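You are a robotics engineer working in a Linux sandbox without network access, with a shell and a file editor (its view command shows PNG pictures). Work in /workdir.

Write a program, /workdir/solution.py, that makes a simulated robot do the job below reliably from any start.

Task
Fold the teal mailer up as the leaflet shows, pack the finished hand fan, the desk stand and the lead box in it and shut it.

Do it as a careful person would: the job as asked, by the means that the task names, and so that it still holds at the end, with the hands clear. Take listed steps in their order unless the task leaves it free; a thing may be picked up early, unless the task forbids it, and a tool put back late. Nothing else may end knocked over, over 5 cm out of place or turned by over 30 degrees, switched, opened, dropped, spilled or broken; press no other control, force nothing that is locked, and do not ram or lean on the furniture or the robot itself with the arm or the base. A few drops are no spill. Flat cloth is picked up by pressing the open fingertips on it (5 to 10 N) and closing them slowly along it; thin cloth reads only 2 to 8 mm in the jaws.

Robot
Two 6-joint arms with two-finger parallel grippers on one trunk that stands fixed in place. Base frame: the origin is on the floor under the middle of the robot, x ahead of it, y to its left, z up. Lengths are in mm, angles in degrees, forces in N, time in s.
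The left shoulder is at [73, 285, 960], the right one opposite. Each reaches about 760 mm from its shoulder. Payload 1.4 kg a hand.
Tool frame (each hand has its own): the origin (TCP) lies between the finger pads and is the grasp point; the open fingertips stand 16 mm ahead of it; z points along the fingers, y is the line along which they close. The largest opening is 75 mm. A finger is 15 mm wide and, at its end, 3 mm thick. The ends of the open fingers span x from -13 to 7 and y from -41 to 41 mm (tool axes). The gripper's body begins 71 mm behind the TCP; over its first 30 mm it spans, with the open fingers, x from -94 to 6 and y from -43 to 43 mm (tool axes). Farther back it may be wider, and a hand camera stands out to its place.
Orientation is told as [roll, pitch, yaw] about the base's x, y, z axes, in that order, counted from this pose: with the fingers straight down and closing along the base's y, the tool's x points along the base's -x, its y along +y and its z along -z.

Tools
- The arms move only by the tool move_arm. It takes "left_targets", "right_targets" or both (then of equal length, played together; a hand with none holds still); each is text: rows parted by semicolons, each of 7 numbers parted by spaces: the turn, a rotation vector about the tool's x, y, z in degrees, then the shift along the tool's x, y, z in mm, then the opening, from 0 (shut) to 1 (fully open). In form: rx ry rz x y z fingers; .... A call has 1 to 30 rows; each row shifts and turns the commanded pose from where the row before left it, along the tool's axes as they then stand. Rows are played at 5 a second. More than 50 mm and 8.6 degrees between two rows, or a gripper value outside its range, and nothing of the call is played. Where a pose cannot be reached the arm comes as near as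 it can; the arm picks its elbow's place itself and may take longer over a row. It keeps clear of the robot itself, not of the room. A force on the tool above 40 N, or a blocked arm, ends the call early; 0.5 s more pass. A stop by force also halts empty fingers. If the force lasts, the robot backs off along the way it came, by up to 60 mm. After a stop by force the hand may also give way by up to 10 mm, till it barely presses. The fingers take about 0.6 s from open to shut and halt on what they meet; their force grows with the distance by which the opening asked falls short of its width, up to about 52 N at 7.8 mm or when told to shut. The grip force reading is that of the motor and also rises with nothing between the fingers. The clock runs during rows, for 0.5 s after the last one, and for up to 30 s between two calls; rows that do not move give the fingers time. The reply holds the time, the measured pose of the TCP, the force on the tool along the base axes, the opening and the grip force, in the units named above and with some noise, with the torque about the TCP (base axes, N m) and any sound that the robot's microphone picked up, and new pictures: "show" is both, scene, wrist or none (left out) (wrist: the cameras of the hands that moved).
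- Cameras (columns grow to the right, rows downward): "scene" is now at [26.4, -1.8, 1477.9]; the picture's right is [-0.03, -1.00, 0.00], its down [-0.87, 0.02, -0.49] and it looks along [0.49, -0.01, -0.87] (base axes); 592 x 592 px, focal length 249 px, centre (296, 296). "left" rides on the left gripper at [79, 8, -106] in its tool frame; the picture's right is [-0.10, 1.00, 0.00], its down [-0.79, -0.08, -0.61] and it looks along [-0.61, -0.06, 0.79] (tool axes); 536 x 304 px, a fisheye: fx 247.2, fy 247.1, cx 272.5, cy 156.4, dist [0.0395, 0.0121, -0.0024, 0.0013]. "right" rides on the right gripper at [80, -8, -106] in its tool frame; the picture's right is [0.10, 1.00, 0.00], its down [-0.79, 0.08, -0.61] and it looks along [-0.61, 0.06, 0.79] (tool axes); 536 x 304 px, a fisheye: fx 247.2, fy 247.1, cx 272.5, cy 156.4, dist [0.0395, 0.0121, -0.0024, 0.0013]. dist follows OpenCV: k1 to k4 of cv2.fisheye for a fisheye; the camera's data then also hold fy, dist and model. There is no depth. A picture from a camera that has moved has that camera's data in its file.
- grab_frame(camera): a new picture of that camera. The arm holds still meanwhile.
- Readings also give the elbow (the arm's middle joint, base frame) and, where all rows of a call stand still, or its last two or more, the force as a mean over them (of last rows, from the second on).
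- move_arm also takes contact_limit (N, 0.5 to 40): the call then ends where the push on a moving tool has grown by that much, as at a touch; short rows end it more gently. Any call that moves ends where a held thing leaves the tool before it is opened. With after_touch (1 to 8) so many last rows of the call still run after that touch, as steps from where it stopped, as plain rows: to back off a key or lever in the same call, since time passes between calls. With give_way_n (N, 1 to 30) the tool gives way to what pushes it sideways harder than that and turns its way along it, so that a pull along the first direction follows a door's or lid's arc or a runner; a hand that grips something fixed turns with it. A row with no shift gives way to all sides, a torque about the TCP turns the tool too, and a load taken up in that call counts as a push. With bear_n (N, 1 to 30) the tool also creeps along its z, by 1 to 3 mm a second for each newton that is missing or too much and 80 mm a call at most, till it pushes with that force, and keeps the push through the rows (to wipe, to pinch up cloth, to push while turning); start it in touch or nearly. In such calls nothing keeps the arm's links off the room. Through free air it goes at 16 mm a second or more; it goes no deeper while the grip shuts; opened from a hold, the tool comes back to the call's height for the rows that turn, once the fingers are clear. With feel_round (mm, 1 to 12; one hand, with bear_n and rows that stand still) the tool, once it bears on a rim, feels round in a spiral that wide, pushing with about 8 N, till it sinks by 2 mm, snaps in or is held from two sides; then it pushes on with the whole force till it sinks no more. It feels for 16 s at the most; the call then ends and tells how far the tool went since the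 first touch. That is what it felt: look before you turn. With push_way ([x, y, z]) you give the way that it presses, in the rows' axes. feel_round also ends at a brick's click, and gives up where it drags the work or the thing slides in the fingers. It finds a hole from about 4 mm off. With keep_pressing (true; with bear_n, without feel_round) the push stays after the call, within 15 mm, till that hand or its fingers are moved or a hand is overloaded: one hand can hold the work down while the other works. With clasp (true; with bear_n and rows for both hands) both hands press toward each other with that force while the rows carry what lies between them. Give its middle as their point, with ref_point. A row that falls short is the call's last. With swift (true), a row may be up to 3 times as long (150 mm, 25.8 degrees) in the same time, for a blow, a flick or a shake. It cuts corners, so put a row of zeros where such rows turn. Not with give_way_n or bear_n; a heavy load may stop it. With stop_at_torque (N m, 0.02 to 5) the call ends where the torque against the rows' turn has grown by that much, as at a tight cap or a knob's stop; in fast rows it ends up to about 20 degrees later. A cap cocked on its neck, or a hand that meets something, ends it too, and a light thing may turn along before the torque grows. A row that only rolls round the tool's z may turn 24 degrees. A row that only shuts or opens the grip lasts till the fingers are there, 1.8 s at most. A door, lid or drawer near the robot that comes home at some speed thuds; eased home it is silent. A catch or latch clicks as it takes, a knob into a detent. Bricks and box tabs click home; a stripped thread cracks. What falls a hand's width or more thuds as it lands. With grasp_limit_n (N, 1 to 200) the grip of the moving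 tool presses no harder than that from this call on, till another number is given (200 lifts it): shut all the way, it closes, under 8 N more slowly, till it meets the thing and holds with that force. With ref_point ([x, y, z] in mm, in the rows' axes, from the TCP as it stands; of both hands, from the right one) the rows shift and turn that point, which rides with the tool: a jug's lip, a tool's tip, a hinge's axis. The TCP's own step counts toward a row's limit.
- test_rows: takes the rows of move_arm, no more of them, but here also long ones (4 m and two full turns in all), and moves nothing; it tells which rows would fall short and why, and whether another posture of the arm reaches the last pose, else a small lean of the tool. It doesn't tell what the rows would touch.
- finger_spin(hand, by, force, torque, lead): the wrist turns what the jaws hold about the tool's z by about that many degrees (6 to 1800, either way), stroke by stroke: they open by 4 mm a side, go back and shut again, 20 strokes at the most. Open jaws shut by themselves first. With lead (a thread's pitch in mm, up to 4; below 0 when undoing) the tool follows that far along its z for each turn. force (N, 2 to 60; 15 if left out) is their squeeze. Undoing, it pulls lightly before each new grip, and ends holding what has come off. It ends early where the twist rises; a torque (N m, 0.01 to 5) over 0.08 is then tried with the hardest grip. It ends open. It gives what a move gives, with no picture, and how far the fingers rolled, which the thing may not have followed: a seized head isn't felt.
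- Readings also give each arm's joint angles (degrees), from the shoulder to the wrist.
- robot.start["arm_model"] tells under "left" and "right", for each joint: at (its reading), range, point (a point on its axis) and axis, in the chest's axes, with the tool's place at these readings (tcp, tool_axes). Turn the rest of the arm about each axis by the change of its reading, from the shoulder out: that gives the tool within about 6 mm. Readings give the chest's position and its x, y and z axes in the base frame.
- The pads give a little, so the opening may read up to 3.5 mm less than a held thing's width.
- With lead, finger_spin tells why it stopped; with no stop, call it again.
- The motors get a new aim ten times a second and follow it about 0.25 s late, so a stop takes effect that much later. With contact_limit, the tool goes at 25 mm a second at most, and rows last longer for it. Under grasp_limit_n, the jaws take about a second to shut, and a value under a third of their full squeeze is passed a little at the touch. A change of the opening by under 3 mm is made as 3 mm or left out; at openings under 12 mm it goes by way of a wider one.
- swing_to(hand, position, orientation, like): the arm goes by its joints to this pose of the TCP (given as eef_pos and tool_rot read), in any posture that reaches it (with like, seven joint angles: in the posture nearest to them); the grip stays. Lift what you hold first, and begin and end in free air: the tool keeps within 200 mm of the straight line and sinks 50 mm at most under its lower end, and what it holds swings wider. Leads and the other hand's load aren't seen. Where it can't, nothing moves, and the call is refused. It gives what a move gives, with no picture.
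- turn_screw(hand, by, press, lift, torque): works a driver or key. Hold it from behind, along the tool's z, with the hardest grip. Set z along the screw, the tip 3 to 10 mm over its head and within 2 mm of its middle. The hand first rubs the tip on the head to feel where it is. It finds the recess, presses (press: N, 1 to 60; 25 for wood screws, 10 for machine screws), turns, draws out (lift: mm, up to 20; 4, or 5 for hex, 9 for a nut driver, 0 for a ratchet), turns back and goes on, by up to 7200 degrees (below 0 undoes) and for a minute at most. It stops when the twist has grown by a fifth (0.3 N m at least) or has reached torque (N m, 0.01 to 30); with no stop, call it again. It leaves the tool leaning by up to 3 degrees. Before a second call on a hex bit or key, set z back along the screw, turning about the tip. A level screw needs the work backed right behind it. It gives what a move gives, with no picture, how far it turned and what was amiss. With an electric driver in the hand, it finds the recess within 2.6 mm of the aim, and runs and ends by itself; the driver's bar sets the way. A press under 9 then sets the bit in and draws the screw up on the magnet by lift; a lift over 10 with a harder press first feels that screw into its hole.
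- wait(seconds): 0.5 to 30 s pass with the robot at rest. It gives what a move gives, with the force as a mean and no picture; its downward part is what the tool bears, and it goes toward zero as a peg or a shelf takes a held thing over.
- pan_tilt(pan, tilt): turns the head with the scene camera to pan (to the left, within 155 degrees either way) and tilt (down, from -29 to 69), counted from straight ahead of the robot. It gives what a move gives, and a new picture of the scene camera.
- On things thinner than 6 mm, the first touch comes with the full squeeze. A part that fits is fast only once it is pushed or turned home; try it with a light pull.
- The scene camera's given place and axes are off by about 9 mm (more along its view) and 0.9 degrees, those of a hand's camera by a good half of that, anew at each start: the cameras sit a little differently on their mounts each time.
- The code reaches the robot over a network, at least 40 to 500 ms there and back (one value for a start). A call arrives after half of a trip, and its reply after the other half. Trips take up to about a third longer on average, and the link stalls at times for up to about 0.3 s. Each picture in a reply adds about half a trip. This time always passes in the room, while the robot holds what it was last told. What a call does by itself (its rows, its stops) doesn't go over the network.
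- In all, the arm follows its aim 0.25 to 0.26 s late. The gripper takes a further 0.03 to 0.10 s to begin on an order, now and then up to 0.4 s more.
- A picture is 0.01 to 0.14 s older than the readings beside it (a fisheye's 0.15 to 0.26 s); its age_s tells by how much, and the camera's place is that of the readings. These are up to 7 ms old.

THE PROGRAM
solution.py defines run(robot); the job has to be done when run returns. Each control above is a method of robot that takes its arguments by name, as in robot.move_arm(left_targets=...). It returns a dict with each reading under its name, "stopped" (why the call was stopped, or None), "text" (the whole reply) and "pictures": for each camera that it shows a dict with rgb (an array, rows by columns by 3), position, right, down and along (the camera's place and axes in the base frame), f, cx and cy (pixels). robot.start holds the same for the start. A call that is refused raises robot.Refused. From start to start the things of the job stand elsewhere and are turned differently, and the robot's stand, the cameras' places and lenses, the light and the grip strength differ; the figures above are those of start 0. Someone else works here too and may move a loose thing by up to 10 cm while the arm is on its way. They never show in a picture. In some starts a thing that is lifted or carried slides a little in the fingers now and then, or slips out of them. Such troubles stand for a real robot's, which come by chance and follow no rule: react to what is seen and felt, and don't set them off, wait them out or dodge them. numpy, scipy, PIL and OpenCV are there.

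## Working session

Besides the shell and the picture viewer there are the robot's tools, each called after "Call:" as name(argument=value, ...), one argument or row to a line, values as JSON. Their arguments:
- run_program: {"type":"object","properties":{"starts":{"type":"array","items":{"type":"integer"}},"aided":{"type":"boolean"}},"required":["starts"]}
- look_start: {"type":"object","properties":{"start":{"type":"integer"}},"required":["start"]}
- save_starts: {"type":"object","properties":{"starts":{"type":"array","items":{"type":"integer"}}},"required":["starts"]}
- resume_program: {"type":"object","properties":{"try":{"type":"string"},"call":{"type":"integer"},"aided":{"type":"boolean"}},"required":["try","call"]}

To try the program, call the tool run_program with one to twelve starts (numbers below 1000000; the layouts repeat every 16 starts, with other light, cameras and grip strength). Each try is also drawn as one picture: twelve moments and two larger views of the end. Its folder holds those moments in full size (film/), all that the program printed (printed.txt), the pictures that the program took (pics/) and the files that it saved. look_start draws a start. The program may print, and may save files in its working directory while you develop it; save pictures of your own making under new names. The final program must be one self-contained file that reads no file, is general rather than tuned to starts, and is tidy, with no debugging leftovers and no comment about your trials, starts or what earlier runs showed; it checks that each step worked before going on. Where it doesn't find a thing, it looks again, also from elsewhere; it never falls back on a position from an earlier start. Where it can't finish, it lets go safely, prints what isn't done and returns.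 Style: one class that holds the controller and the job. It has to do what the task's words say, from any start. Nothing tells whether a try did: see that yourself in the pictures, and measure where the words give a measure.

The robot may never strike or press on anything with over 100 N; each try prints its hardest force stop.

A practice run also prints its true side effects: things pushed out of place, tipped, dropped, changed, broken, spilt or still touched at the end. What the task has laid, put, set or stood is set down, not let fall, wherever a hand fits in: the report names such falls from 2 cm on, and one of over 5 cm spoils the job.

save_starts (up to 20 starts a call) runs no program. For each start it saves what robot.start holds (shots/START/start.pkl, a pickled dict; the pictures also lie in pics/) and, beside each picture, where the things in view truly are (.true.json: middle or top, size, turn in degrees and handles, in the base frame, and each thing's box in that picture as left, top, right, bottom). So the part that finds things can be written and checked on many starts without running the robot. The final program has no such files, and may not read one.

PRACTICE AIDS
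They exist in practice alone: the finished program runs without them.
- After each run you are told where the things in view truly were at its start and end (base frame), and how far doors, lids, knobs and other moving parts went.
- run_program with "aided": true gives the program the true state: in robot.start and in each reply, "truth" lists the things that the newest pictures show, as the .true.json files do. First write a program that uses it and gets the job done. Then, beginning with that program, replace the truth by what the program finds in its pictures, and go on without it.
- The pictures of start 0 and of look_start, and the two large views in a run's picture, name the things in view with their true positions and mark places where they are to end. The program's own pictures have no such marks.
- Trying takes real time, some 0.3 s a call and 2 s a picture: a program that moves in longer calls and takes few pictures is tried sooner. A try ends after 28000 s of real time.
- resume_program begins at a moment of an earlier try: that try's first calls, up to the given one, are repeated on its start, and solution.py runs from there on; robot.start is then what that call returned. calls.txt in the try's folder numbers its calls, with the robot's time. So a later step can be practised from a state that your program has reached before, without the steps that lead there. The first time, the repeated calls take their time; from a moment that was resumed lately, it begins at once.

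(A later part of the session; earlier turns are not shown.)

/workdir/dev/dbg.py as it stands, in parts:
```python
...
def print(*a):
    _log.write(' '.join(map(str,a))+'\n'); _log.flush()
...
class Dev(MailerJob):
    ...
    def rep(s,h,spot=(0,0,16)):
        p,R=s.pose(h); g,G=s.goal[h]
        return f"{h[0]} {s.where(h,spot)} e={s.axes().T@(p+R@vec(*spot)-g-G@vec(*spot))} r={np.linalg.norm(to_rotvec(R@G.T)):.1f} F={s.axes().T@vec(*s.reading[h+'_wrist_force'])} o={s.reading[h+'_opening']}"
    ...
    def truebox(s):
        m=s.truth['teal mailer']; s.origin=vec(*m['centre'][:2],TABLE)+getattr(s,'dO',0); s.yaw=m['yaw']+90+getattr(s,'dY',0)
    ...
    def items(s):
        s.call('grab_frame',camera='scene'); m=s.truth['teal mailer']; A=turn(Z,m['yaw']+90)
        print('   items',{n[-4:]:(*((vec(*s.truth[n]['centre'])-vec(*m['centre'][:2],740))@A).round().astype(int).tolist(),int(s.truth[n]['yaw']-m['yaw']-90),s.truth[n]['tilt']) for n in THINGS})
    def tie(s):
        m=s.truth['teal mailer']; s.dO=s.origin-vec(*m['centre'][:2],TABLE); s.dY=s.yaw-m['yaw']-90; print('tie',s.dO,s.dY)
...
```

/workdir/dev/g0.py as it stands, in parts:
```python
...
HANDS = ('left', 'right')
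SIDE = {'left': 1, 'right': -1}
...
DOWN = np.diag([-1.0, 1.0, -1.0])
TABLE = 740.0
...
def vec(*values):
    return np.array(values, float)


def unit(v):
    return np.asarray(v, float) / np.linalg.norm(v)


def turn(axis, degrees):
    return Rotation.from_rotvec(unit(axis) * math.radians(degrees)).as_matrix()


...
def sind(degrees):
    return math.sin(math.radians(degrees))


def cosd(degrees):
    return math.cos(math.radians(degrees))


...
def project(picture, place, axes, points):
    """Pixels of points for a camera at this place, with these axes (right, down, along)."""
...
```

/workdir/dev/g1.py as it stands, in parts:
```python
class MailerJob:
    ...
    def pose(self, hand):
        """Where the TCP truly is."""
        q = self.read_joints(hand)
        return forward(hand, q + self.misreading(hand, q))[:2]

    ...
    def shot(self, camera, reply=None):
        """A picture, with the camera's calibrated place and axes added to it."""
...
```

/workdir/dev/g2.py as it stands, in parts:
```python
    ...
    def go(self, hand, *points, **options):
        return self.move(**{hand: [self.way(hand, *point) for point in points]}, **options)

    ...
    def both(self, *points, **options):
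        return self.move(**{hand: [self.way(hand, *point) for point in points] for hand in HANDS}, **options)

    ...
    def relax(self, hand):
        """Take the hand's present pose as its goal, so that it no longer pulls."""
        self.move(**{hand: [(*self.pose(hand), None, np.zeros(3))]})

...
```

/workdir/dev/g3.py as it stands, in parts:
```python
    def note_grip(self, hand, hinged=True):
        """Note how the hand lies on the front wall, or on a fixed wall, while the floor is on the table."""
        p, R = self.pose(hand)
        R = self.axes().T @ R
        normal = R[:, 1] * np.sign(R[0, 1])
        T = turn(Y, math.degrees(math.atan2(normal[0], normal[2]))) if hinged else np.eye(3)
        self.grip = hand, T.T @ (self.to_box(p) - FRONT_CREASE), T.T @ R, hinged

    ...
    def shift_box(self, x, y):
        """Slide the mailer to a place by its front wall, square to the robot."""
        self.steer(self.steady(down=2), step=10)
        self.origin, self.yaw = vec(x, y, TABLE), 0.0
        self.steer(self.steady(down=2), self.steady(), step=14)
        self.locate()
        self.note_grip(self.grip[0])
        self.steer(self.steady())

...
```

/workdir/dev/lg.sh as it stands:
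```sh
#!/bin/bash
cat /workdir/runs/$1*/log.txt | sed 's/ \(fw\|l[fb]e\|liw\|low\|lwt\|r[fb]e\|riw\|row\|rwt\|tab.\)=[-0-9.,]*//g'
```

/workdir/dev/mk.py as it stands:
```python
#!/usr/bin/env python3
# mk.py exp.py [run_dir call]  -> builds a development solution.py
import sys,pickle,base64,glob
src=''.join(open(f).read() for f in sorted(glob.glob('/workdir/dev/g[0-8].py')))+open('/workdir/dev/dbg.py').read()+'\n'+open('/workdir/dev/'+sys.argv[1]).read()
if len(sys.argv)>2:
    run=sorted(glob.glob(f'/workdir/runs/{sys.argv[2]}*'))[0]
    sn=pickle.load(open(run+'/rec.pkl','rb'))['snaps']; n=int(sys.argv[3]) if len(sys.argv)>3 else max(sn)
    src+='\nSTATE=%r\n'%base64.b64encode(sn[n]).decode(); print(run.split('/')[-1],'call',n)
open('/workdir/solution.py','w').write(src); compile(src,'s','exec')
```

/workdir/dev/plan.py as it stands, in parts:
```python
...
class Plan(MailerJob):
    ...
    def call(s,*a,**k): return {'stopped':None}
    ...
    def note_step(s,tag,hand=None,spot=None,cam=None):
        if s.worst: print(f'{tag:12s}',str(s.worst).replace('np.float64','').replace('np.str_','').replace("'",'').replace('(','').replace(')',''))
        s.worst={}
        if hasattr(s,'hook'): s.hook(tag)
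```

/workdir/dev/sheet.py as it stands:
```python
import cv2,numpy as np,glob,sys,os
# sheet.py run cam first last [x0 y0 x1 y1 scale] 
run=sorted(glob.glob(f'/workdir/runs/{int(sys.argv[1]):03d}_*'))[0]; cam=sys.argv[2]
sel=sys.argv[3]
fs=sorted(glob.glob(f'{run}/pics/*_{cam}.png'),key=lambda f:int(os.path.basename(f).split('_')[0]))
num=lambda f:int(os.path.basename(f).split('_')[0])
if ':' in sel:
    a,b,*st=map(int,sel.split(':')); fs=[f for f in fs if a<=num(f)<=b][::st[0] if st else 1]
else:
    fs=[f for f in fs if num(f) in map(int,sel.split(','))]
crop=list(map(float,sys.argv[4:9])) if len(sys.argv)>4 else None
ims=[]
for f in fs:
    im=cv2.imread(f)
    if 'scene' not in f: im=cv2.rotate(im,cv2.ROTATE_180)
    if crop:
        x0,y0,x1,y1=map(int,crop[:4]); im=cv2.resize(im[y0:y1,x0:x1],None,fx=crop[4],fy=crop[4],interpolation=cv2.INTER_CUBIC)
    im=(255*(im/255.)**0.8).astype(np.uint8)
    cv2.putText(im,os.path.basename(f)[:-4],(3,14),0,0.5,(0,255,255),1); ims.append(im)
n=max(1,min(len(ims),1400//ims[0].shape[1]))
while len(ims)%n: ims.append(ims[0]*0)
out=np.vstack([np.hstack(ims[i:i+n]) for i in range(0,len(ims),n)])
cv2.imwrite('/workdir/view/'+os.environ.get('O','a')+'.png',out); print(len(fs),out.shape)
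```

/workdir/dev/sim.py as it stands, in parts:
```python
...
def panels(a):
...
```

```bash
cd /workdir && cat > dev/g5.py <<'E'

    # ------------------------------------------------------------------ shutting

    @staticmethod
    def on_lid(lid, point):
        """A point of the lid's frame (from its crease outward, left, inward) in the box frame."""
        return vec(64.5, 0, 66.5) + turn(Y, -90 - lid) @ point

    def hold_side_wall(self, hand):
        """Pinch a finished side wall from above."""
        lean = (0, 25, 0)
        self.go(hand, ((-55, 200, 130), lean, 0.4), ((-48, 112, 95), lean, 0.4), step=35)
        self.go(hand, ((-40, 112, 72), lean, 0.4), ((-30, 111, 40), lean, 0.4), step=14)
        self.go(hand, *[((-30, 110, 40), lean, 0)] * 3, grasp_limit_n=200)
        self.note_grip(hand, hinged=False)
        self.note_step('side wall', hand)

    def leave_side_wall(self, hand):
        lean = (0, 25, 0)
        self.relax(hand)
        self.go(hand, *[((-30, 111, 40), lean, 0.35)] * 2, ((-50, 112, 100), lean, 0.35), step=18)

    def fold_flap(self, hand):
        """Pinch the tuck flap from its side and fold it in, while the lid leans back."""
        def way(lid, flap, opening=0.0, force=0.0, back=0.0):
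            R = turn(Z, -8) @ turn(X, -90) @ DOWN
            point = vec(124.7, 0, 0) + turn(Y, -flap) @ (vec(24, 58, 0) - back * R[:, 2])
            return self.on_lid(lid, point), turn(Y, -90 - lid - flap) @ R, opening, force * vec(cosd(lid), 0, sind(lid))

        self.go(hand, ((45, 260, 215), (60, 10, 10), 0.6), way(1, 0, 0.6, back=70), step=35)
        self.go(hand, way(1, 0, 0.6), step=14)
        self.go(hand, *[way(1, 0)] * 3, grasp_limit_n=200)
        self.note_step('flap', hand)
        for part in (((-3, 20), (-6, 40), (-10, 60)), ((-14, 80), (-18, 100), (-22, 118))):
            self.go(hand, *[way(lid, flap, force=2 + flap / 35) for lid, flap in part], step=14)
            self.note_step(f'flap {part[-1]}', hand)
        self.call('wait', seconds=4)
        self.note_step('held', hand)
        self.go(hand, way(-8, 90, force=2), way(0, 68), way(0, 64, 0.45), way(0, 64, 0.45), way(0, 64, 0.45, back=75), step=16)
        self.note_step('released', hand)

    def tuck_wings(self, last=58):
        """Fold both wings in a pinch, push them on with the outer fingers and draw the lid down by them."""
        def way(lid, wing, hand, opening=0.0, force=0.0, down=0.0, back=0.0, off=0.0, twist=12):
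            R = turn(X, hand) @ turn(Z, -twist) @ turn(X, -90) @ DOWN
            point = vec(80, 101.7, 0) + turn(X, wing) @ vec(0, 33, -1.5 - off) - back * R[:, 2]
            T = turn(Y, -90 - lid)
            push = force * T @ turn(X, wing) @ Z - down * Z
            return self.on_lid(lid, point), turn(Y, -90 - 0.6 * lid) @ R, opening, push, (0, 37.5 * opening + 1, 16)

        self.both(((30, 270, 170), (60, 10, 10), 0.7), way(1, 2, 2, 0.7, back=50, off=25), step=35)
        self.both(way(1, 2, 2, 0.7, off=25), step=14)
        self.both(*[way(1, 2, 2)] * 3, grasp_limit_n=200)
        self.note_step('wings', 'left')
        self.both(*[way(lid, a, a, down=1.5) for lid, a in ((2, 20), (4, 40), (7, 55), (10, 68))], step=14)
        self.note_step('folded', 'left')
        self.both(*[way(10 + 5 * t, 70 + 28 * t, 68 - 30 * t, 0.1 + 0.5 * t, 3 + 4 * t, 1.5) for t in np.linspace(0, 1, 9)], step=10)
        self.note_step('opened', 'left')
        self.both(way(20, 100, 15, 0.6, 7.5, 2, twist=20), step=10)
        self.note_step('turned', 'left')
        for part in ((27, 34), (42, 50, last)):
            self.both(*[way(lid, 100, 10, 0.6, 7.5, 2.5, twist=22) for lid in part], step=8)
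            self.note_step(f'lid {part[-1]}', 'left')
        self.call('wait', seconds=3)
        self.both(way(last, 90, 10, 0.6, 1, 1, twist=22), way(last - 4, 90, 10, 0.6, off=35, twist=22), step=12)
        self.note_step('off', 'left')
E
cat > dev/t.py <<'E'
exec(open('/workdir/dev/plan.py').read())
S=dict(fw=90,bw=89,low=90,lwt=90,liw=90,row=90,rwt=90,riw=90,lfe=90,lbe=90,rfe=90,rbe=90)
for b in ((440,-60,0),(440,-40,8)):
    s=Plan(b); s.a.update(S); s.skip=('base','llw','rlw','tf','lid')
    s.goal={h:s.way(h,(-20,280,130),(0,10,70))[:2] for h in HANDS}
    s.hold_side_wall('right'); s.fold_flap('left'); s.leave_side_wall('right'); s.note_step('left wall')
    s.a['tf']=62; s.skip=('base','llw','rlw')
    def hook(tag): s.a['lid']={'wings':8,'folded':12,'opened':18,'turned':30,'lid 34':50,'lid 58':54}.get(tag,0)
    s.hook=hook
    s.tuck_wings()
E
python3 dev/t.py
```

```text
side wall    {arms: 120, -, f+, slack: 48, r, -31, -252, 129, deck: 78, cam, r, box: 0.5, f-, row, r, -30, -110, 40, low: 89, r}
flap         {arms: 112, f-, m5, slack: 9, l, 61, 127, 224, deck: 222, cam, l, box: 60, f+, -, l, 0, 272, 156, low: 131, l}
flap (-10, 60) {arms: 120, f-, m5, slack: 19, l, 64, 57, 213, deck: 212, l4, l, box: 60, f+, -, l, 64, 57, 213, low: 133, l}
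flap (-22, 118) {arms: 120, -, f+, slack: 11, l, 87, 58, 179, deck: 177, l4, l, box: 59.1, plate, lwt, l, 87, 58, 179, low: 126, l}
released     {arms: 114, f+, m5, slack: 14, l, 33, 132, 206, deck: 160, l4, l, box: 60, f+, -, l, 58, 57, 193, low: 151, l}
left wall    {arms: 120, -, f+, slack: 52, r, -30, -110, 40, deck: 77, cam, r, box: 0.5, f-, row, r, -30, -110, 40, low: 89, r}
wings        {arms: 120, -, f+, slack: -21, r, 59, -183, 157, deck: 99, cam, r, box: 1.0, f+root, tf, r, -36, -137, 110, low: 72, l}
folded       {arms: 120, -, f+, slack: 1, r, 20, -114, 140, deck: 61, l4, r, box: 28.0, f-, lid, l, 38, 127, 144, low: 52, l}
opened       {arms: 120, -, f+, slack: -1, r, 13, -102, 138, deck: 59, l4, r, box: 20.2, f-root, tf, l, 18, 109, 139, low: 44, r}
turned       {arms: 120, -, f+, slack: 22, r, -15, -91, 125, deck: 134, l4, l, box: 23.7, f+root, tf, l, -15, 91, 125, low: 65, r}
lid 34       {arms: 120, -, f+, slack: 22, r, -23, -93, 116, deck: 111, l4, l, box: 19.2, f+, lid, l, -23, 93, 116, low: 51, r}
lid 58       {arms: 120, -, f+, slack: 5, l, -39, 93, 67, deck: 43, l4, l, box: 0.1, f-, fw, l, -39, 93, 67, low: 10, r}
off          {arms: 120, -, f+, slack: 5, l, -39, 99, 67, deck: 43, l4, l, box: 0.2, f-, fw, l, -39, 99, 67, low: 10, r}
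side wall    {arms: 120, -, f+, slack: 46, r, -31, -252, 129, deck: 93, cam, r, box: 0.5, f-, row, r, -29, -110, 39, low: 89, r}
flap         {arms: 120, -, f+, slack: 13, l, 61, 127, 224, deck: 176, cam, l, box: 60, f+, -, l, 0, 272, 156, low: 131, l}
flap (-10, 60) {arms: 120, -, f+, slack: 24, l, 64, 57, 213, deck: 183, l4, l, box: 60, f+, -, l, 64, 57, 213, low: 133, l}
flap (-22, 118) {arms: 120, -, f+, slack: 5, l, 87, 58, 179, deck: 145, l4, l, box: 59.1, plate, lwt, l, 87, 58, 179, low: 126, l}
released     {arms: 120, -, f+, slack: 11, l, 58, 57, 193, deck: 131, l4, l, box: 60, f+, -, l, 58, 57, 193, low: 151, l}
left wall    {arms: 120, -, f+, slack: 56, r, -40, -111, 69, deck: 94, cam, r, box: 0.5, f-, row, r, -29, -110, 39, low: 89, r}
wings        {arms: 120, -, f+, slack: -99, r, 30, -269, 169, deck: 120, cam, r, box: 1.0, f+root, tf, r, -36, -137, 110, low: 72, l}
folded       {arms: 120, -, f+, slack: 5, r, 20, -114, 140, deck: 56, l4, l, box: 28.0, f-, lid, l, 38, 127, 144, low: 52, l}
opened       {arms: 120, -, f+, slack: 2, l, 3, 92, 135, deck: 49, l4, l, box: 20.2, f-root, tf, l, 18, 109, 139, low: 44, r}
turned       {arms: 120, -, f+, slack: 19, r, -15, -91, 125, deck: 109, l4, l, box: 23.7, f+root, tf, l, -15, 91, 125, low: 65, r}
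lid 34       {arms: 120, -, f+, slack: 18, r, -23, -93, 116, deck: 86, l4, l, box: 19.2, f+, lid, l, -23, 93, 116, low: 51, r}
lid 58       {arms: 120, -, f+, slack: -5, l, -39, 93, 67, deck: 14, l4, l, box: 0.1, f-, fw, l, -39, 93, 67, low: 10, r}
off          {arms: 120, -, f+, slack: -6, l, -39, 99, 67, deck: 13, l4, l, box: 0.2, f-, fw, l, -39, 99, 67, low: 10, r}
```

```bash
cd /workdir && python3 - <<'E'
s=open('/workdir/dev/g5.py').read()
s=s.replace("off=0.0, twist=12):","off=0.0, twist=21):").replace("turn(Y, -90 - 0.6 * lid)","turn(Y, -90 - 0.2 * lid)").replace("twist=22","twist=35").replace("2, twist=20)","2, twist=28)")
s=s.replace("((30, 270, 170), (60, 10, 10), 0.7), way(1, 2, 2","((0, 270, 170), (45, 10, 20), 0.7), way(1, 2, 2").replace("((2, 20), (4, 40), (7, 55), (10, 68))","((1, 20), (2, 40), (3, 55), (4, 68))").replace("way(10 + 5 * t,","way(5 + 8 * t,")
s=s.replace("((-50, 112, 100), lean, 0.35), step=18)","((-50, 112, 100), lean, 0.35), ((-50, 200, 130), lean), step=18)")
open('/workdir/dev/g5.py','w').write(s)
s=open('/workdir/dev/t.py').read()
s=s.replace("((440,-60,0),(440,-40,8))","((440,-40,0),)").replace("'wings':8,'folded':12","'wings':3,'folded':10")
open('/workdir/dev/t.py','w').write(s)
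E
python3 dev/t.py
cat > dev/e20.py <<'E'
def exp(s):
    s.truebox(); s.hold_side_wall('right'); s.shift_box(440,-40); s.fold_flap('left'); s.leave_side_wall('right'); s.note_step('free','right'); s.truebox()
    s.tuck_wings(); s.call('wait',seconds=4); s.note_step('later','right')
E
sed -i 's/        self.note_grip(self.grip\[0\])/        self.note_grip(self.grip[0], self.grip[3])/' dev/g3.py
python3 dev/mk.py e20.py 062 332
```

```text
side wall    {arms: 120, -, f+, slack: 48, r, -31, -252, 129, deck: 78, cam, r, box: 0.5, f-, row, r, -30, -110, 40, low: 89, r}
flap         {arms: 109, f-, m5, slack: 7, l, 61, 127, 224, deck: 222, cam, l, box: 60, f+, -, l, 0, 272, 156, low: 131, l}
flap (-10, 60) {arms: 117, f-, m5, slack: 16, l, 64, 57, 213, deck: 213, l4, l, box: 60, f+, -, l, 64, 57, 213, low: 133, l}
flap (-22, 118) {arms: 120, -, f+, slack: 10, l, 87, 58, 179, deck: 177, l4, l, box: 59.1, plate, lwt, l, 87, 58, 179, low: 126, l}
released     {arms: 111, f+, m5, slack: 11, l, 33, 132, 206, deck: 161, l4, l, box: 60, f+, -, l, 58, 58, 193, low: 151, l}
left wall    {arms: 120, -, f+, slack: 51, r, -50, -200, 130, deck: 77, cam, r, box: 0.5, f-, row, r, -30, -110, 40, low: 89, r}
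wings        {arms: 120, -, f+, slack: 4, r, 59, -181, 164, deck: 118, cam, r, box: 30.6, f+, lid, l, 62, 134, 146, low: 97, l}
folded       {arms: 120, -, f+, slack: 25, r, 52, -132, 146, deck: 131, l4, r, box: 18.8, f-root, tf, l, 28, 114, 144, low: 92, l}
opened       {arms: 120, -, f+, slack: 25, r, 25, -109, 143, deck: 126, l4, l, box: 6.0, f+root, tf, r, 25, -109, 143, low: 82, l}
turned       {arms: 120, -, f+, slack: 33, r, -16, -91, 128, deck: 184, plate, l, box: 15.1, f-root, tf, r, -16, -91, 128, low: 96, l}
lid 34       {arms: 120, -, f+, slack: 37, r, -24, -93, 120, deck: 173, f-root, l, box: 7.2, f+root, tf, r, -24, -93, 120, low: 98, l}
lid 58       {arms: 120, -, f+, slack: 35, r, -43, -93, 76, deck: 141, l4, l, box: 0.5, f+, lid, l, -36, 93, 100, low: 60, l}
off          {arms: 120, -, f+, slack: 35, r, -43, -99, 76, deck: 142, l4, l, box: 1.1, f-, fw, l, -43, 99, 76, low: 60, l}
062_start0 call 332
```

Call:
resume_program(
  try="062_start0",
  call=332,
  aided=true,
)

```text
start 0: the program ran to its end; ended at 558 s after 44 calls; force stops 0; side effects: none; picture: runs/065_start0/film.png
truly, at the start (base frame, mm): teal mailer middle [402.0, -107.0, 741.0], turned -88.0 degrees; finished hand fan middle [641.0, 224.0, 762.0], turned 95.0 degrees; teal mailer inside top [406.0, -107.0, 743.0], turned -88.0 degrees; desk stand middle [478.0, -407.0, 753.0], turned -51.0 degrees; lead box middle [575.0, -397.0, 751.0], turned 175.0 degrees; teal mailer left front ear middle [303.0, 29.0, 741.0], turned to -0.0 degrees (shut 90.0, open 0.0); teal mailer front wall middle [306.0, -109.0, 741.0], turned to 0.0 degrees (shut 90.0, open 0.0); teal mailer left outer wall middle [398.0, 39.0, 741.0], turned to 0.0 degrees (shut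 90.0, open 0.0); teal mailer left wall top middle [397.0, 75.0, 741.0], turned to 0.0 degrees (shut 90.0, open 0.0); teal mailer left inner wall middle [396.0, 110.0, 741.0], turned to 0.0 degrees (shut 90.0, open 0.0); teal mailer left back ear middle [493.0, 35.0, 741.0], turned to 0.0 degrees (shut 90.0, open 0.0); folded orange t-shirt middle [510.0, -624.0, 769.0], turned -89.0 degrees; teal mailer right front ear middle [311.0, -248.0, 741.0], turned to -0.0 degrees (shut 90.0, open 0.0); folded orange t-shirt middle [516.0, -632.0, 749.0], turned -91.0 degrees; teal mailer back wall middle [499.0, -104.0, 741.0], turned to -0.0 degrees (shut 90.0, open 0.0); teal mailer right outer wall middle [406.0, -253.0, 741.0], turned to 0.0 degrees (shut 90.0, open 0.0)
truly, at the end (base frame, mm): teal mailer middle [420.0, 15.0, 741.0], turned -89.0 degrees; finished hand fan middle [401.0, 3.0, 765.0], turned -88.0 degrees; teal mailer inside top [424.0, 15.0, 743.0], turned -89.0 degrees; desk stand middle [460.0, 41.0, 756.0], turned 91.0 degrees; lead box middle [463.0, -35.0, 754.0], turned -89.0 degrees; teal mailer left wall top middle [419.0, 125.0, 807.0], turned to 80.7 degrees (shut 90.0, open 0.0); teal mailer left inner wall middle [419.0, 121.0, 776.0], turned to 98.6 degrees (shut 90.0, open 0.0); teal mailer left outer wall middle [419.0, 129.0, 774.0], turned to 89.6 degrees (shut 90.0, open 0.0); teal mailer right wall top middle [422.0, -95.0, 807.0], turned to 79.1 degrees (shut 90.0, open 0.0); teal mailer left lid wing middle [464.0, 133.0, 870.0], turned to 52.0 degrees (shut 90.0, open 0.0); teal mailer right outer wall middle [422.0, -98.0, 774.0], turned to 89.7 degrees (shut 90.0, open 0.0); teal mailer right inner wall middle [422.0, -91.0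, 776.0], turned to 100.2 degrees (shut 90.0, open 0.0); teal mailer front wall middle [356.0, 14.0, 774.0], turned to 89.5 degrees (shut 90.0, open 0.0); teal mailer right lid wing middle [469.0, -103.0, 870.0], turned to 47.0 degrees (shut 90.0, open 0.0); teal mailer lid middle [485.0, 16.0, 869.0], turned to -1.3 degrees (shut 90.0, open 0.0); teal mailer back wall middle [484.0, 16.0, 774.0], turned to 90.2 degrees (shut 90.0, open 0.0)
truly, parts that move: teal mailer left front ear turns from 90 (shut) to 0 (open) degrees: -0 at the start, -0 to -0 on the way, -0 at the end; teal mailer front wall turns from 90 (shut) to 0 (open) degrees: 0 at the start, 0 to 89.5 on the way, 89.5 at the end; teal mailer left outer wall turns from 90 (shut) to 0 (open) degrees: 0 at the start, 0 to 89.6 on the way, 89.6 at the end; teal mailer left wall top turns from 90 (shut) to 0 (open) degrees: 0 at the start, 0 to 81 on the way, 80.7 at the end; teal mailer left inner wall turns from 90 (shut) to 0 (open) degrees: 0 at the start, 0 to 98.6 on the way, 98.6 at the end; teal mailer left back ear turns from 90 (shut) to 0 (open) degrees: 0 at the start, 0 to 0 on the way, 0 at the end; teal mailer right front ear turns from 90 (shut) to 0 (open) degrees: -0 at the start, -0 to -0 on the way, -0 at the end; teal mailer back wall turns from 90 (shut) to 0 (open) degrees: -0 at the start, -0 to 90.3 on the way, 90.2 at the end
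```

```bash
cd /workdir && dev/lg.sh 065
```

```text
[336 490s] side wall: r [ -24.7 -108.1   42.6] e=[5.3 1.9 2.6] r=1.0 F=[-2.2  0.3  1.8] o=8.7 | box 378 -30 741 1 0 bw=89 
[345 505s] flap: l [ 55.6  55.  217.7] e=[-6.3 -3.   2.5] r=1.7 F=[-0.8  0.6  0.9] o=2.2 | box 430 -31 742 2 0 bw=90 l=3 tf=-2 
[347 508s] flap (-10, 60): l [ 62.5  58.2 207.4] e=[-5.3  0.2  2.7] r=2.7 F=[-1.8  0.8  2.7] o=2.1 | box 430 -31 741 2 0 bw=87 l=-4 tf=56 
[349 510s] flap (-22, 118): l [ 83.5  58.1 182.4] e=[-3.8  0.1  2.8] r=2.0 F=[-5.1  1.7  3.4] o=2.2 | box 431 -31 741 2 0 bw=85 l=-13 tf=114 
[351 515s] held: l [ 83.9  58.2 181.9] e=[-3.5  0.2  2.3] r=1.4 F=[-4.5 -0.2  3.4] o=2.2 | box 431 -31 741 2 0 bw=85 l=-13 tf=115 
[353 519s] released: l [ 22.9 127.4 202.5] e=[-10.6  -4.9  -3.8] r=3.0 F=[ 2.5 -0.  -2.1] o=34.1 | box 431 -31 741 2 0 bw=89 tf=67 
[356 523s] free: r [ -49.7 -201.6  131.9] e=[ 0.3 -1.6  1.9] r=0.9 F=[ 1.7  1.  -0.4] o=26.7 | box 431 -31 741 2 0 tf=67 
[361 535s] wings: l [ 56.7 127.1 152.9] e=[-5.7 -7.6  6.4] r=2.9 F=[-3.9 -0.4 -0.5] o=2.0 | box 429 -33 742 3 0 bw=90 rwing=4 tf=66 
[363 538s] folded: l [ 28.6 114.  151.7] e=[ 0.1 -0.5  7.5] r=2.6 F=[-1.1  2.1  1.1] o=2.0 | box 424 -30 742 1 0 bw=89 lwing=67 rwing=67 tf=66 
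[365 541s] opened: l [-23.5  61.4 140.5] e=[-19.5 -22.7   4.3] r=6.4 F=[-2.1  0.8  0.5] o=45.1 | box 420 14 741 1 0 bw=90 lwing=52 rwing=69 tf=66 
[367 543s] turned: l [-25.1  68.7 144.3] e=[ -8.8 -22.7  15.4] r=5.1 F=[-2.   0.1  0.4] o=45.1 | box 420 15 741 1 0 lwing=52 rwing=68 tf=64 
[369 545s] lid 34: l [-45.6  71.  120.1] e=[-15.2 -22.4   8.4] r=6.3 F=[ 1.6  0.1 -0.7] o=45.1 | box 420 15 741 1 0 lwing=52 rwing=47 tf=64 
[371 547s] lid 58: l [-57.1  70.3  89.2] e=[-13.7 -23.   12.7] r=6.8 F=[ 0.5 -0.2  1.5] o=45.1 | box 420 15 741 1 0 bw=90 lwing=52 rwing=47 tf=64 
[374 553s] off: l [-51.3 127.7  83.3] e=[-9.  -6.4  0.8] r=1.9 F=[ 1.8 -1.1 -0.4] o=45.1 | box 420 15 741 1 0 bw=90 lwing=52 rwing=47 
[376 558s] later: r [ -40.  -135.8   83.1] e=[ 2.4 -1.7  0.6] r=0.7 F=[-0.3  1.  -1.8] o=44.7 | box 420 15 741 1 0 bw=90 lwing=52 rwing=47 
== MARK end call 376 t 557.9
```

```bash
cd /workdir && python3 - <<'E'
s=open('/workdir/dev/g5.py').read()
a=s.index("        def way(lid, wing, hand,"); b=s.index("        self.both(((0, 270, 170)")
body=s[a:b]
s=s[:a]+"        way = self.at_wing\n"+s[b:]
body=''.join(l[4:] if l.startswith('    ') else l for l in body.splitlines(True)).replace("def way(","def at_wing(self, ")
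s=s.replace("    def tuck_wings(",body+"    def tuck_wings(")
open('/workdir/dev/g5.py','w').write(s)
s=open('/workdir/dev/dbg.py').read()
s=s.replace("    def tie(s):","""    def two(s,tag,cam=None):
        s.note_step(tag,'left',(0,37.5*s.opening['left']+1,16),cam); print('       ',s.rep('right',(0,-37.5*s.opening['right']-1,16)))
    def tie(s):""")
open('/workdir/dev/dbg.py','w').write(s)
E
cat > dev/e20.py <<'E'
def exp(s):
    way=s.at_wing
    T=np.linspace(0,1,9)
    for part in (T[:3],T[3:5],T[5:7],T[7:]):
        s.both(*[way(5 + 8 * t, 70 + 28 * t, 68 - 30 * t, 0.1 + 0.5 * t, 3 + 4 * t, 1.5) for t in part], step=10); s.two(f't {part[-1]}',1)
E
python3 dev/mk.py e20.py 065 363
```

```text
065_start0 call 363
```

Call:
resume_program(
  try="065_start0",
  call=363,
  aided=true,
)

```text
start 0: the program ran to its end; ended at 546 s after 12 calls; force stops 0; side effects: fan box right dust is still touched; picture: runs/066_start0/film.png
truly, at the start (base frame, mm): teal mailer middle [402.0, -107.0, 741.0], turned -88.0 degrees; finished hand fan middle [641.0, 224.0, 762.0], turned 95.0 degrees; teal mailer inside top [406.0, -107.0, 743.0], turned -88.0 degrees; desk stand middle [478.0, -407.0, 753.0], turned -51.0 degrees; lead box middle [575.0, -397.0, 751.0], turned 175.0 degrees; teal mailer left front ear middle [303.0, 29.0, 741.0], turned to -0.0 degrees (shut 90.0, open 0.0); teal mailer front wall middle [306.0, -109.0, 741.0], turned to 0.0 degrees (shut 90.0, open 0.0); teal mailer left outer wall middle [398.0, 39.0, 741.0], turned to 0.0 degrees (shut 90.0, open 0.0); teal mailer left wall top middle [397.0, 75.0, 741.0], turned to 0.0 degrees (shut 90.0, open 0.0); teal mailer left inner wall middle [396.0, 110.0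, 741.0], turned to 0.0 degrees (shut 90.0, open 0.0); teal mailer left back ear middle [493.0, 35.0, 741.0], turned to 0.0 degrees (shut 90.0, open 0.0); folded orange t-shirt middle [510.0, -624.0, 769.0], turned -89.0 degrees; teal mailer right front ear middle [311.0, -248.0, 741.0], turned to -0.0 degrees (shut 90.0, open 0.0); folded orange t-shirt middle [516.0, -632.0, 749.0], turned -91.0 degrees; teal mailer back wall middle [499.0, -104.0, 741.0], turned to -0.0 degrees (shut 90.0, open 0.0); teal mailer right outer wall middle [406.0, -253.0, 741.0], turned to 0.0 degrees (shut 90.0, open 0.0)
truly, at the end (base frame, mm): teal mailer middle [420.0, 8.0, 741.0], turned -88.0 degrees; finished hand fan middle [400.0, -6.0, 765.0], turned -86.0 degrees; teal mailer inside top [424.0, 8.0, 743.0], turned -88.0 degrees; desk stand middle [459.0, 35.0, 756.0], turned 93.0 degrees; lead box middle [464.0, -41.0, 754.0], turned -88.0 degrees; teal mailer right lid wing middle [466.0, -98.0, 871.0], turned to 75.3 degrees (shut 90.0, open 0.0); teal mailer right wall top middle [424.0, -102.0, 807.0], turned to 79.1 degrees (shut 90.0, open 0.0); teal mailer tuck flap middle [460.0, 10.0, 943.0], turned to 66.2 degrees (shut 90.0, open 0.0); teal mailer lid middle [485.0, 11.0, 869.0], turned to -1.3 degrees (shut 90.0, open 0.0); teal mailer left lid wing middle [461.0, 126.0, 870.0], turned to 53.6 degrees (shut 90.0, open 0.0); teal mailer right inner wall middle [424.0, -98.0, 776.0], turned to 100.2 degrees (shut 90.0, open 0.0); teal mailer right outer wall middle [425.0, -105.0, 774.0], turned to 89.7 degrees (shut 90.0, open 0.0); teal mailer left wall top middle [415.0, 118.0, 807.0], turned to 80.7 degrees (shut 90.0, open 0.0); teal mailer front wall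 middle [356.0, 5.0, 774.0], turned to 89.5 degrees (shut 90.0, open 0.0); teal mailer left inner wall middle [415.0, 114.0, 776.0], turned to 98.6 degrees (shut 90.0, open 0.0); teal mailer left front ear middle [380.0, 116.0, 773.0], turned to 89.6 degrees (shut 90.0, open 0.0)
truly, parts that move: teal mailer left front ear turns from 90 (shut) to 0 (open) degrees: -0 at the start, -0 to 89.6 on the way, 89.6 at the end; teal mailer front wall turns from 90 (shut) to 0 (open) degrees: 0 at the start, 0 to 89.5 on the way, 89.5 at the end; teal mailer left outer wall turns from 90 (shut) to 0 (open) degrees: 0 at the start, 0 to 89.7 on the way, 89.6 at the end; teal mailer left wall top turns from 90 (shut) to 0 (open) degrees: 0 at the start, 0 to 81 on the way, 80.7 at the end; teal mailer left inner wall turns from 90 (shut) to 0 (open) degrees: 0 at the start, 0 to 98.6 on the way, 98.6 at the end; teal mailer left back ear turns from 90 (shut) to 0 (open) degrees: 0 at the start, 0 to 0 on the way, 0 at the end; teal mailer right front ear turns from 90 (shut) to 0 (open) degrees: -0 at the start, -0 to -0 on the way, -0 at the end; teal mailer back wall turns from 90 (shut) to 0 (open) degrees: -0 at the start, -0 to 90.6 on the way, 90.6 at the end
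```

```bash
cd /workdir && dev/lg.sh 066;  python3 dev/sheet.py 66 scene 420:500 220 200 400 340 1.9
```

```text
[366 540s] t 0.25: l [ 18.9 111.2 140. ] e=[-4.3  0.6 -2.1] r=0.6 F=[1.7 2.7 1.8] o=17.7 | box 423 -33 741 2 0 bw=91 lwing=85 l=3 rwing=82 tf=66 
        r [  21.5 -113.9  137.7] e=[-1.7 -3.3 -4.4] r=1.9 F=[-0.7 -3.4  2.2] o=17.6
[369 542s] t 0.5: l [ 12.5 102.5 137.9] e=[-7.2 -4.1 -2.5] r=0.8 F=[0.8 3.3 1.4] o=26.3 | box 423 -33 741 2 0 lwing=106 l=2 rwing=99 tf=66 
        r [  15.6 -103.7  135.5] e=[-4.2  3.  -4.9] r=1.4 F=[-0.5 -1.6  1.3] o=26.9
[372 543s] t 0.75: l [ -5.9  80.1 134.5] e=[-22.7 -22.5  -4.2] r=6.4 F=[-1.  -0.1  2. ] o=35.2 | box 422 0 741 3 0 lwing=54 rwing=79 tf=66 
        r [  7.1 -87.4 134.3] e=[-9.8 15.2 -4.4] r=4.0 F=[-2.1 -0.9  1.4] o=35.2
[375 545s] t 1.0: l [ -1.8  75.5 141.2] e=[-16.2 -23.1   4.1] r=5.5 F=[-1.9  1.   1.2] o=45.2 | box 420 8 741 2 0 lwing=54 rwing=75 tf=66 
        r [  8.2 -83.8 136.9] e=[-6.3 14.8 -0.2] r=2.9 F=[-2.4 -1.4  0.2] o=45.4
== MARK end call 375 t 545.0
5 (532, 1368, 3)
```

View /workdir/view/a.png

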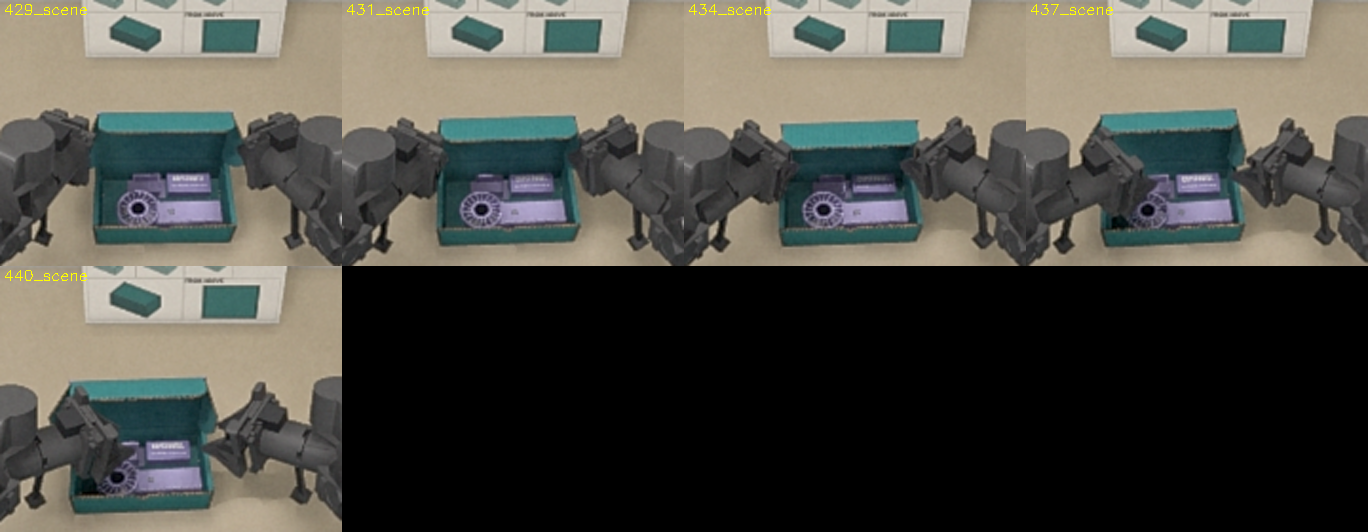

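```bash
cd /workdir && python3 dev/sheet.py 66 left 420:500 40 0 500 304 1
```

```text
4 (608, 1380, 3)
```

View /workdir/view/a.png

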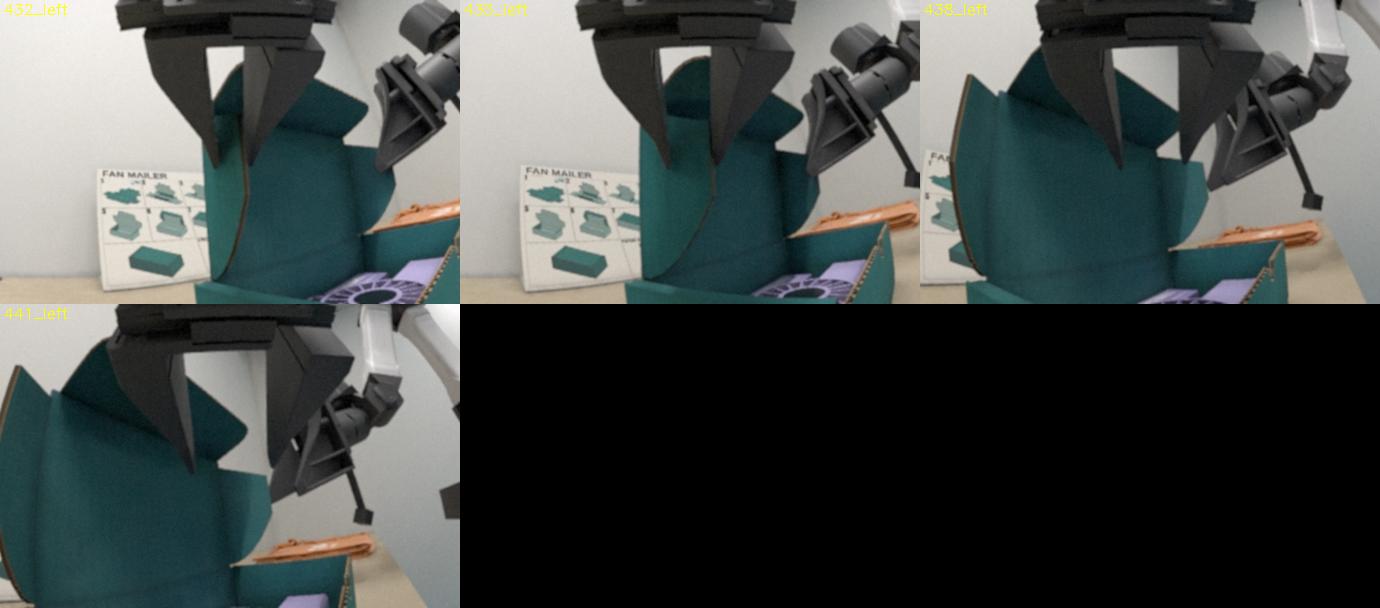

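```bash
cd /workdir && cat > dev/ov.py <<'E'
# ov.py RUN call,call.. : true box drawn over the pictures of those calls, with the calibrated camera
exec(open('/workdir/dev/sim.py').read())
import os
NAMES={'front wall':'fw','back wall':'bw','lid':'lid','tuck flap':'tf'}
for h in HANDS:
    for n,k in (('front ear','fe'),('back ear','be'),('outer wall','ow'),('wall top','wt'),('inner wall','iw'),('lid wing','lw')): NAMES[f'{h} {n}']=h[0]+k
class Rec(MailerJob):
    def __init__(s,run):
        s.run=sorted(glob.glob(f'/workdir/runs/{int(run):03d}_*'))[0] if str(run).isdigit() else '/workdir/runs/'+run
        d=pickle.load(open(s.run+'/rec.pkl','rb')); s.rec={r['n']:r for r in d['rec']}; s.snaps=d['snaps']
        s.files=sorted(glob.glob(s.run+'/pics/*.png'),key=lambda f:int(os.path.basename(f).split('_')[0]))
        s.meta=[json.load(open(f[:-4]+'.json')) for f in s.files]
    def debug(s,*a): print(*a)
    def load(s,n):
        s.__dict__.update(pickle.loads(s.snaps[min((k for k in s.snaps if k>=n),default=max(s.snaps))]))
        r=s.rec[n]; s.reading=r['r']; cam=next(iter(r['pics']))
        k=sum(1 for m in s.rec if m>n and cam in s.rec[m]['pics']); f=[f for f in s.files if f.endswith(cam+'.png')][-1-k]
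        pic=dict(r['pics'][cam],rgb=cv2.imread(f)[...,::-1].copy())
        m=s.truth['teal mailer']; s.true=(vec(*m['centre'][:2],TABLE),m['yaw']+90,{NAMES[k]:v['now'] for k,v in s.truth.items() if k in NAMES})
        return s.shot(cam,{'pictures':{cam:pic}})
def drawbox(pic,origin,yaw,a,k=2,view=None,im=None,col=(0,255,255)):
    if im is None: im=cv2.resize((255*(pic['rgb'][...,::-1]/255.)**0.7).astype(np.uint8),None,fx=k,fy=k,interpolation=cv2.INTER_CUBIC)
    for n,v in panels(a).items():
        v=(v[:len(v)//2]+v[len(v)//2:])/2@turn(Z,yaw).T+origin
        for p,q in zip(v,np.roll(v,1,0)):
            P=np.linspace(p,q,int(np.linalg.norm(p-q)/3)+2); V=view or pic['view']; P=P[(P-V[0])@V[1][:,2]>5]
            for u in project(pic,*V,P)*k: cv2.circle(im,(int(u[0]),int(u[1])),0,col,-1)
    return im
if __name__=='__main__':
    s=Rec(sys.argv[1]); ims=[]
    for n in map(int,sys.argv[2].split(',')):
        pic=s.load(n); k=1.3 if pic['name']!='scene' else 3
        im=drawbox(pic,*s.true,k=k); ims.append(cv2.rotate(im,cv2.ROTATE_180) if pic['name']!='scene' else im[600:1100,600:1250])
    while len(ims)%2: ims.append(ims[0]*0)
    cv2.imwrite('/workdir/view/a.png',np.vstack([np.hstack(ims[i:i+2]) for i in range(0,len(ims),2)]))
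E
python3 dev/ov.py 66 366,369
```

```text
Traceback (most recent call last):
  File "/workdir/dev/ov.py", line 32, in <module>
    pic=s.load(n); k=1.3 if pic['name']!='scene' else 3
  File "/workdir/dev/ov.py", line 20, in load
    return s.shot(cam,{'pictures':{cam:pic}})
           ~~~~~~^^^^^^^^^^^^^^^^^^^^^^^^^^^^
  File "<string>", line 359, in shot
  File "<string>", line 204, in read_pose
KeyError: 'left_tool_rot'
```

View /workdir/view/a.png

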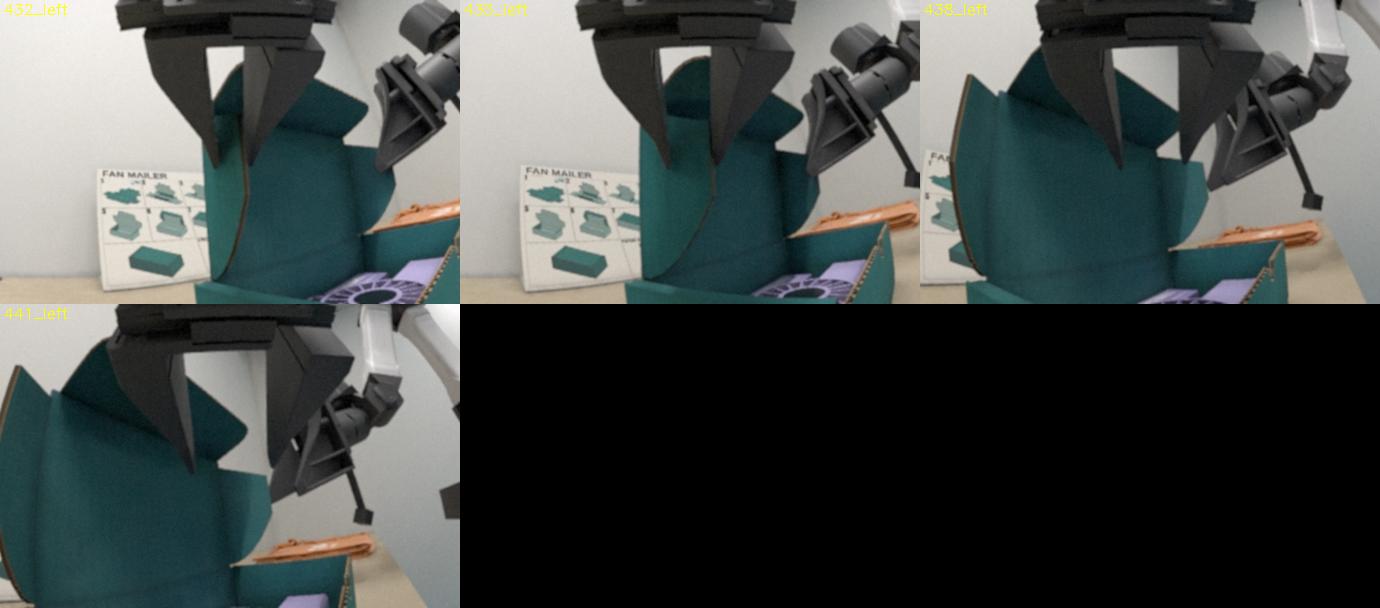

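```bash
cd /workdir && sed -i "s/r=s.rec\[n\]; s.reading=r\['r'\];/r=s.rec[n]; s.reading=next(s.rec[m]['r'] for m in range(n,0,-1) if 'left_eef_pos' in s.rec[m]['r']);/" dev/ov.py && python3 dev/ov.py 66 366,369
```

```text
(no output)
```

View /workdir/view/a.png

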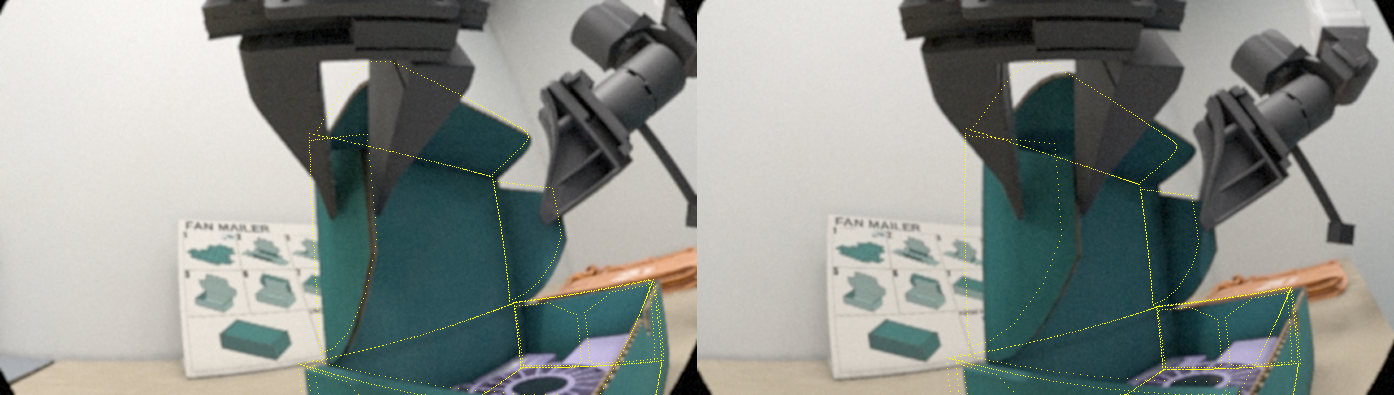

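```bash
cd /workdir && cat > dev/t2.py <<'E'
import sys; sys.argv=['x']; __name__='x'
exec(open('/workdir/dev/ov.py').read())
s=Rec(66)
for n in (366,369):
    s.load(n); o,yaw,a=s.true; print(o,yaw,{k:a[k] for k in ('bw','lid','llw','rlw')},s.origin,s.yaw)
    for h in HANDS:
        t=s.truth[f'{h} lid wing']; print({k:t[k] for k in ('centre','pivot','axis','handles','now') if k in t})
        p,R=s.pose(h); W=panels(a)[h[0]+'lw']@turn(Z,yaw).T+o; W=(W[:7]+W[7:])/2
        ax=unit(W[6]-W[0]); d=unit((W[4]-W[0])-((W[4]-W[0])@ax)*ax); nrm=np.cross(ax,d); nrm*=np.sign(nrm[1])*SIDE[h]
        g=s.reading[h+'_opening']/2
        for sg in (1,-1):
            for x in (7,-7):
                q=p+R@vec(x,sg*SIDE[h]*g,16)-W[0]; print(h,'outer' if sg>0 else 'inner',x,np.array([q@ax+4,q@d,q@nrm]),end=' | ')
        print(W[0],W[6],W[4])
E
python3 dev/t2.py
```

```text
[423. -33. 740.] 2.0 {'bw': 90.6, 'lid': 2.8, 'llw': 85.0, 'rlw': 82.2} [438.4 -34.7 740. ] 0.6404217751948806
{'centre': [454.0, 73.0, 868.0], 'pivot': [479.0, 72.0, 867.0], 'axis': [-0.06, 0.0, 1.0], 'handles': [[430.0, 74.0, 880.0]], 'now': 85.0}
left outer 7 [68.4 25.2  5.3] | left outer -7 [81.4 20.4  3.2] | left inner 7 [ 68.7  32.8 -10.7] | left inner -7 [ 81.7  28.  -12.8] | [482.5  70.8 810.5] [475.6  70.6 926.3] [423.3  73.7 859.1]
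{'centre': [463.0, -136.0, 868.0], 'pivot': [487.0, -132.0, 867.0], 'axis': [0.06, 0.0, -1.0], 'handles': [[438.0, -141.0, 880.0]], 'now': 82.2}
right outer 7 [66.4 29.7 11.6] | right outer -7 [79.2 24.2 10. ] | right inner 7 [66.8 35.3 -5.1] | right inner -7 [79.6 29.9 -6.6] | [ 489.6 -132.4  810.5] [ 482.7 -132.7  926.3] [ 431.1 -142.1  859.1]
[423. -33. 740.] 2.0 {'bw': 90.6, 'lid': 2.3, 'llw': 105.6, 'rlw': 99.0} [438.4 -34.7 740. ] 0.6404217751948806
{'centre': [455.0, 64.0, 868.0], 'pivot': [478.0, 71.0, 867.0], 'axis': [-0.06, 0.0, 1.0], 'handles': [[431.0, 57.0, 880.0]], 'now': 105.6}
left outer 7 [66.5 31.1  7.6] | left outer -7 [79.5 28.   3.6] | left inner 7 [66.9 52.6 -7.5] | left inner -7 [ 79.9  49.5 -11.6] | [482.5  70.8 810.5] [476.7  70.6 926.3] [426.3  53.7 859.7]
{'centre': [461.0, -129.0, 868.0], 'pivot': [486.0, -132.0, 867.0], 'axis': [0.06, 0.0, -1.0], 'handles': [[437.0, -127.0, 880.0]], 'now': 99.0}
right outer 7 [64.2 32.8 10.7] | right outer -7 [77.1 28.6  7.2] | right inner 7 [65.  51.5 -8.6] | right inner -7 [ 77.9  47.4 -12.1] | [ 489.6 -132.4  810.5] [ 483.8 -132.6  926.3] [ 431.2 -125.7  859.6]
```

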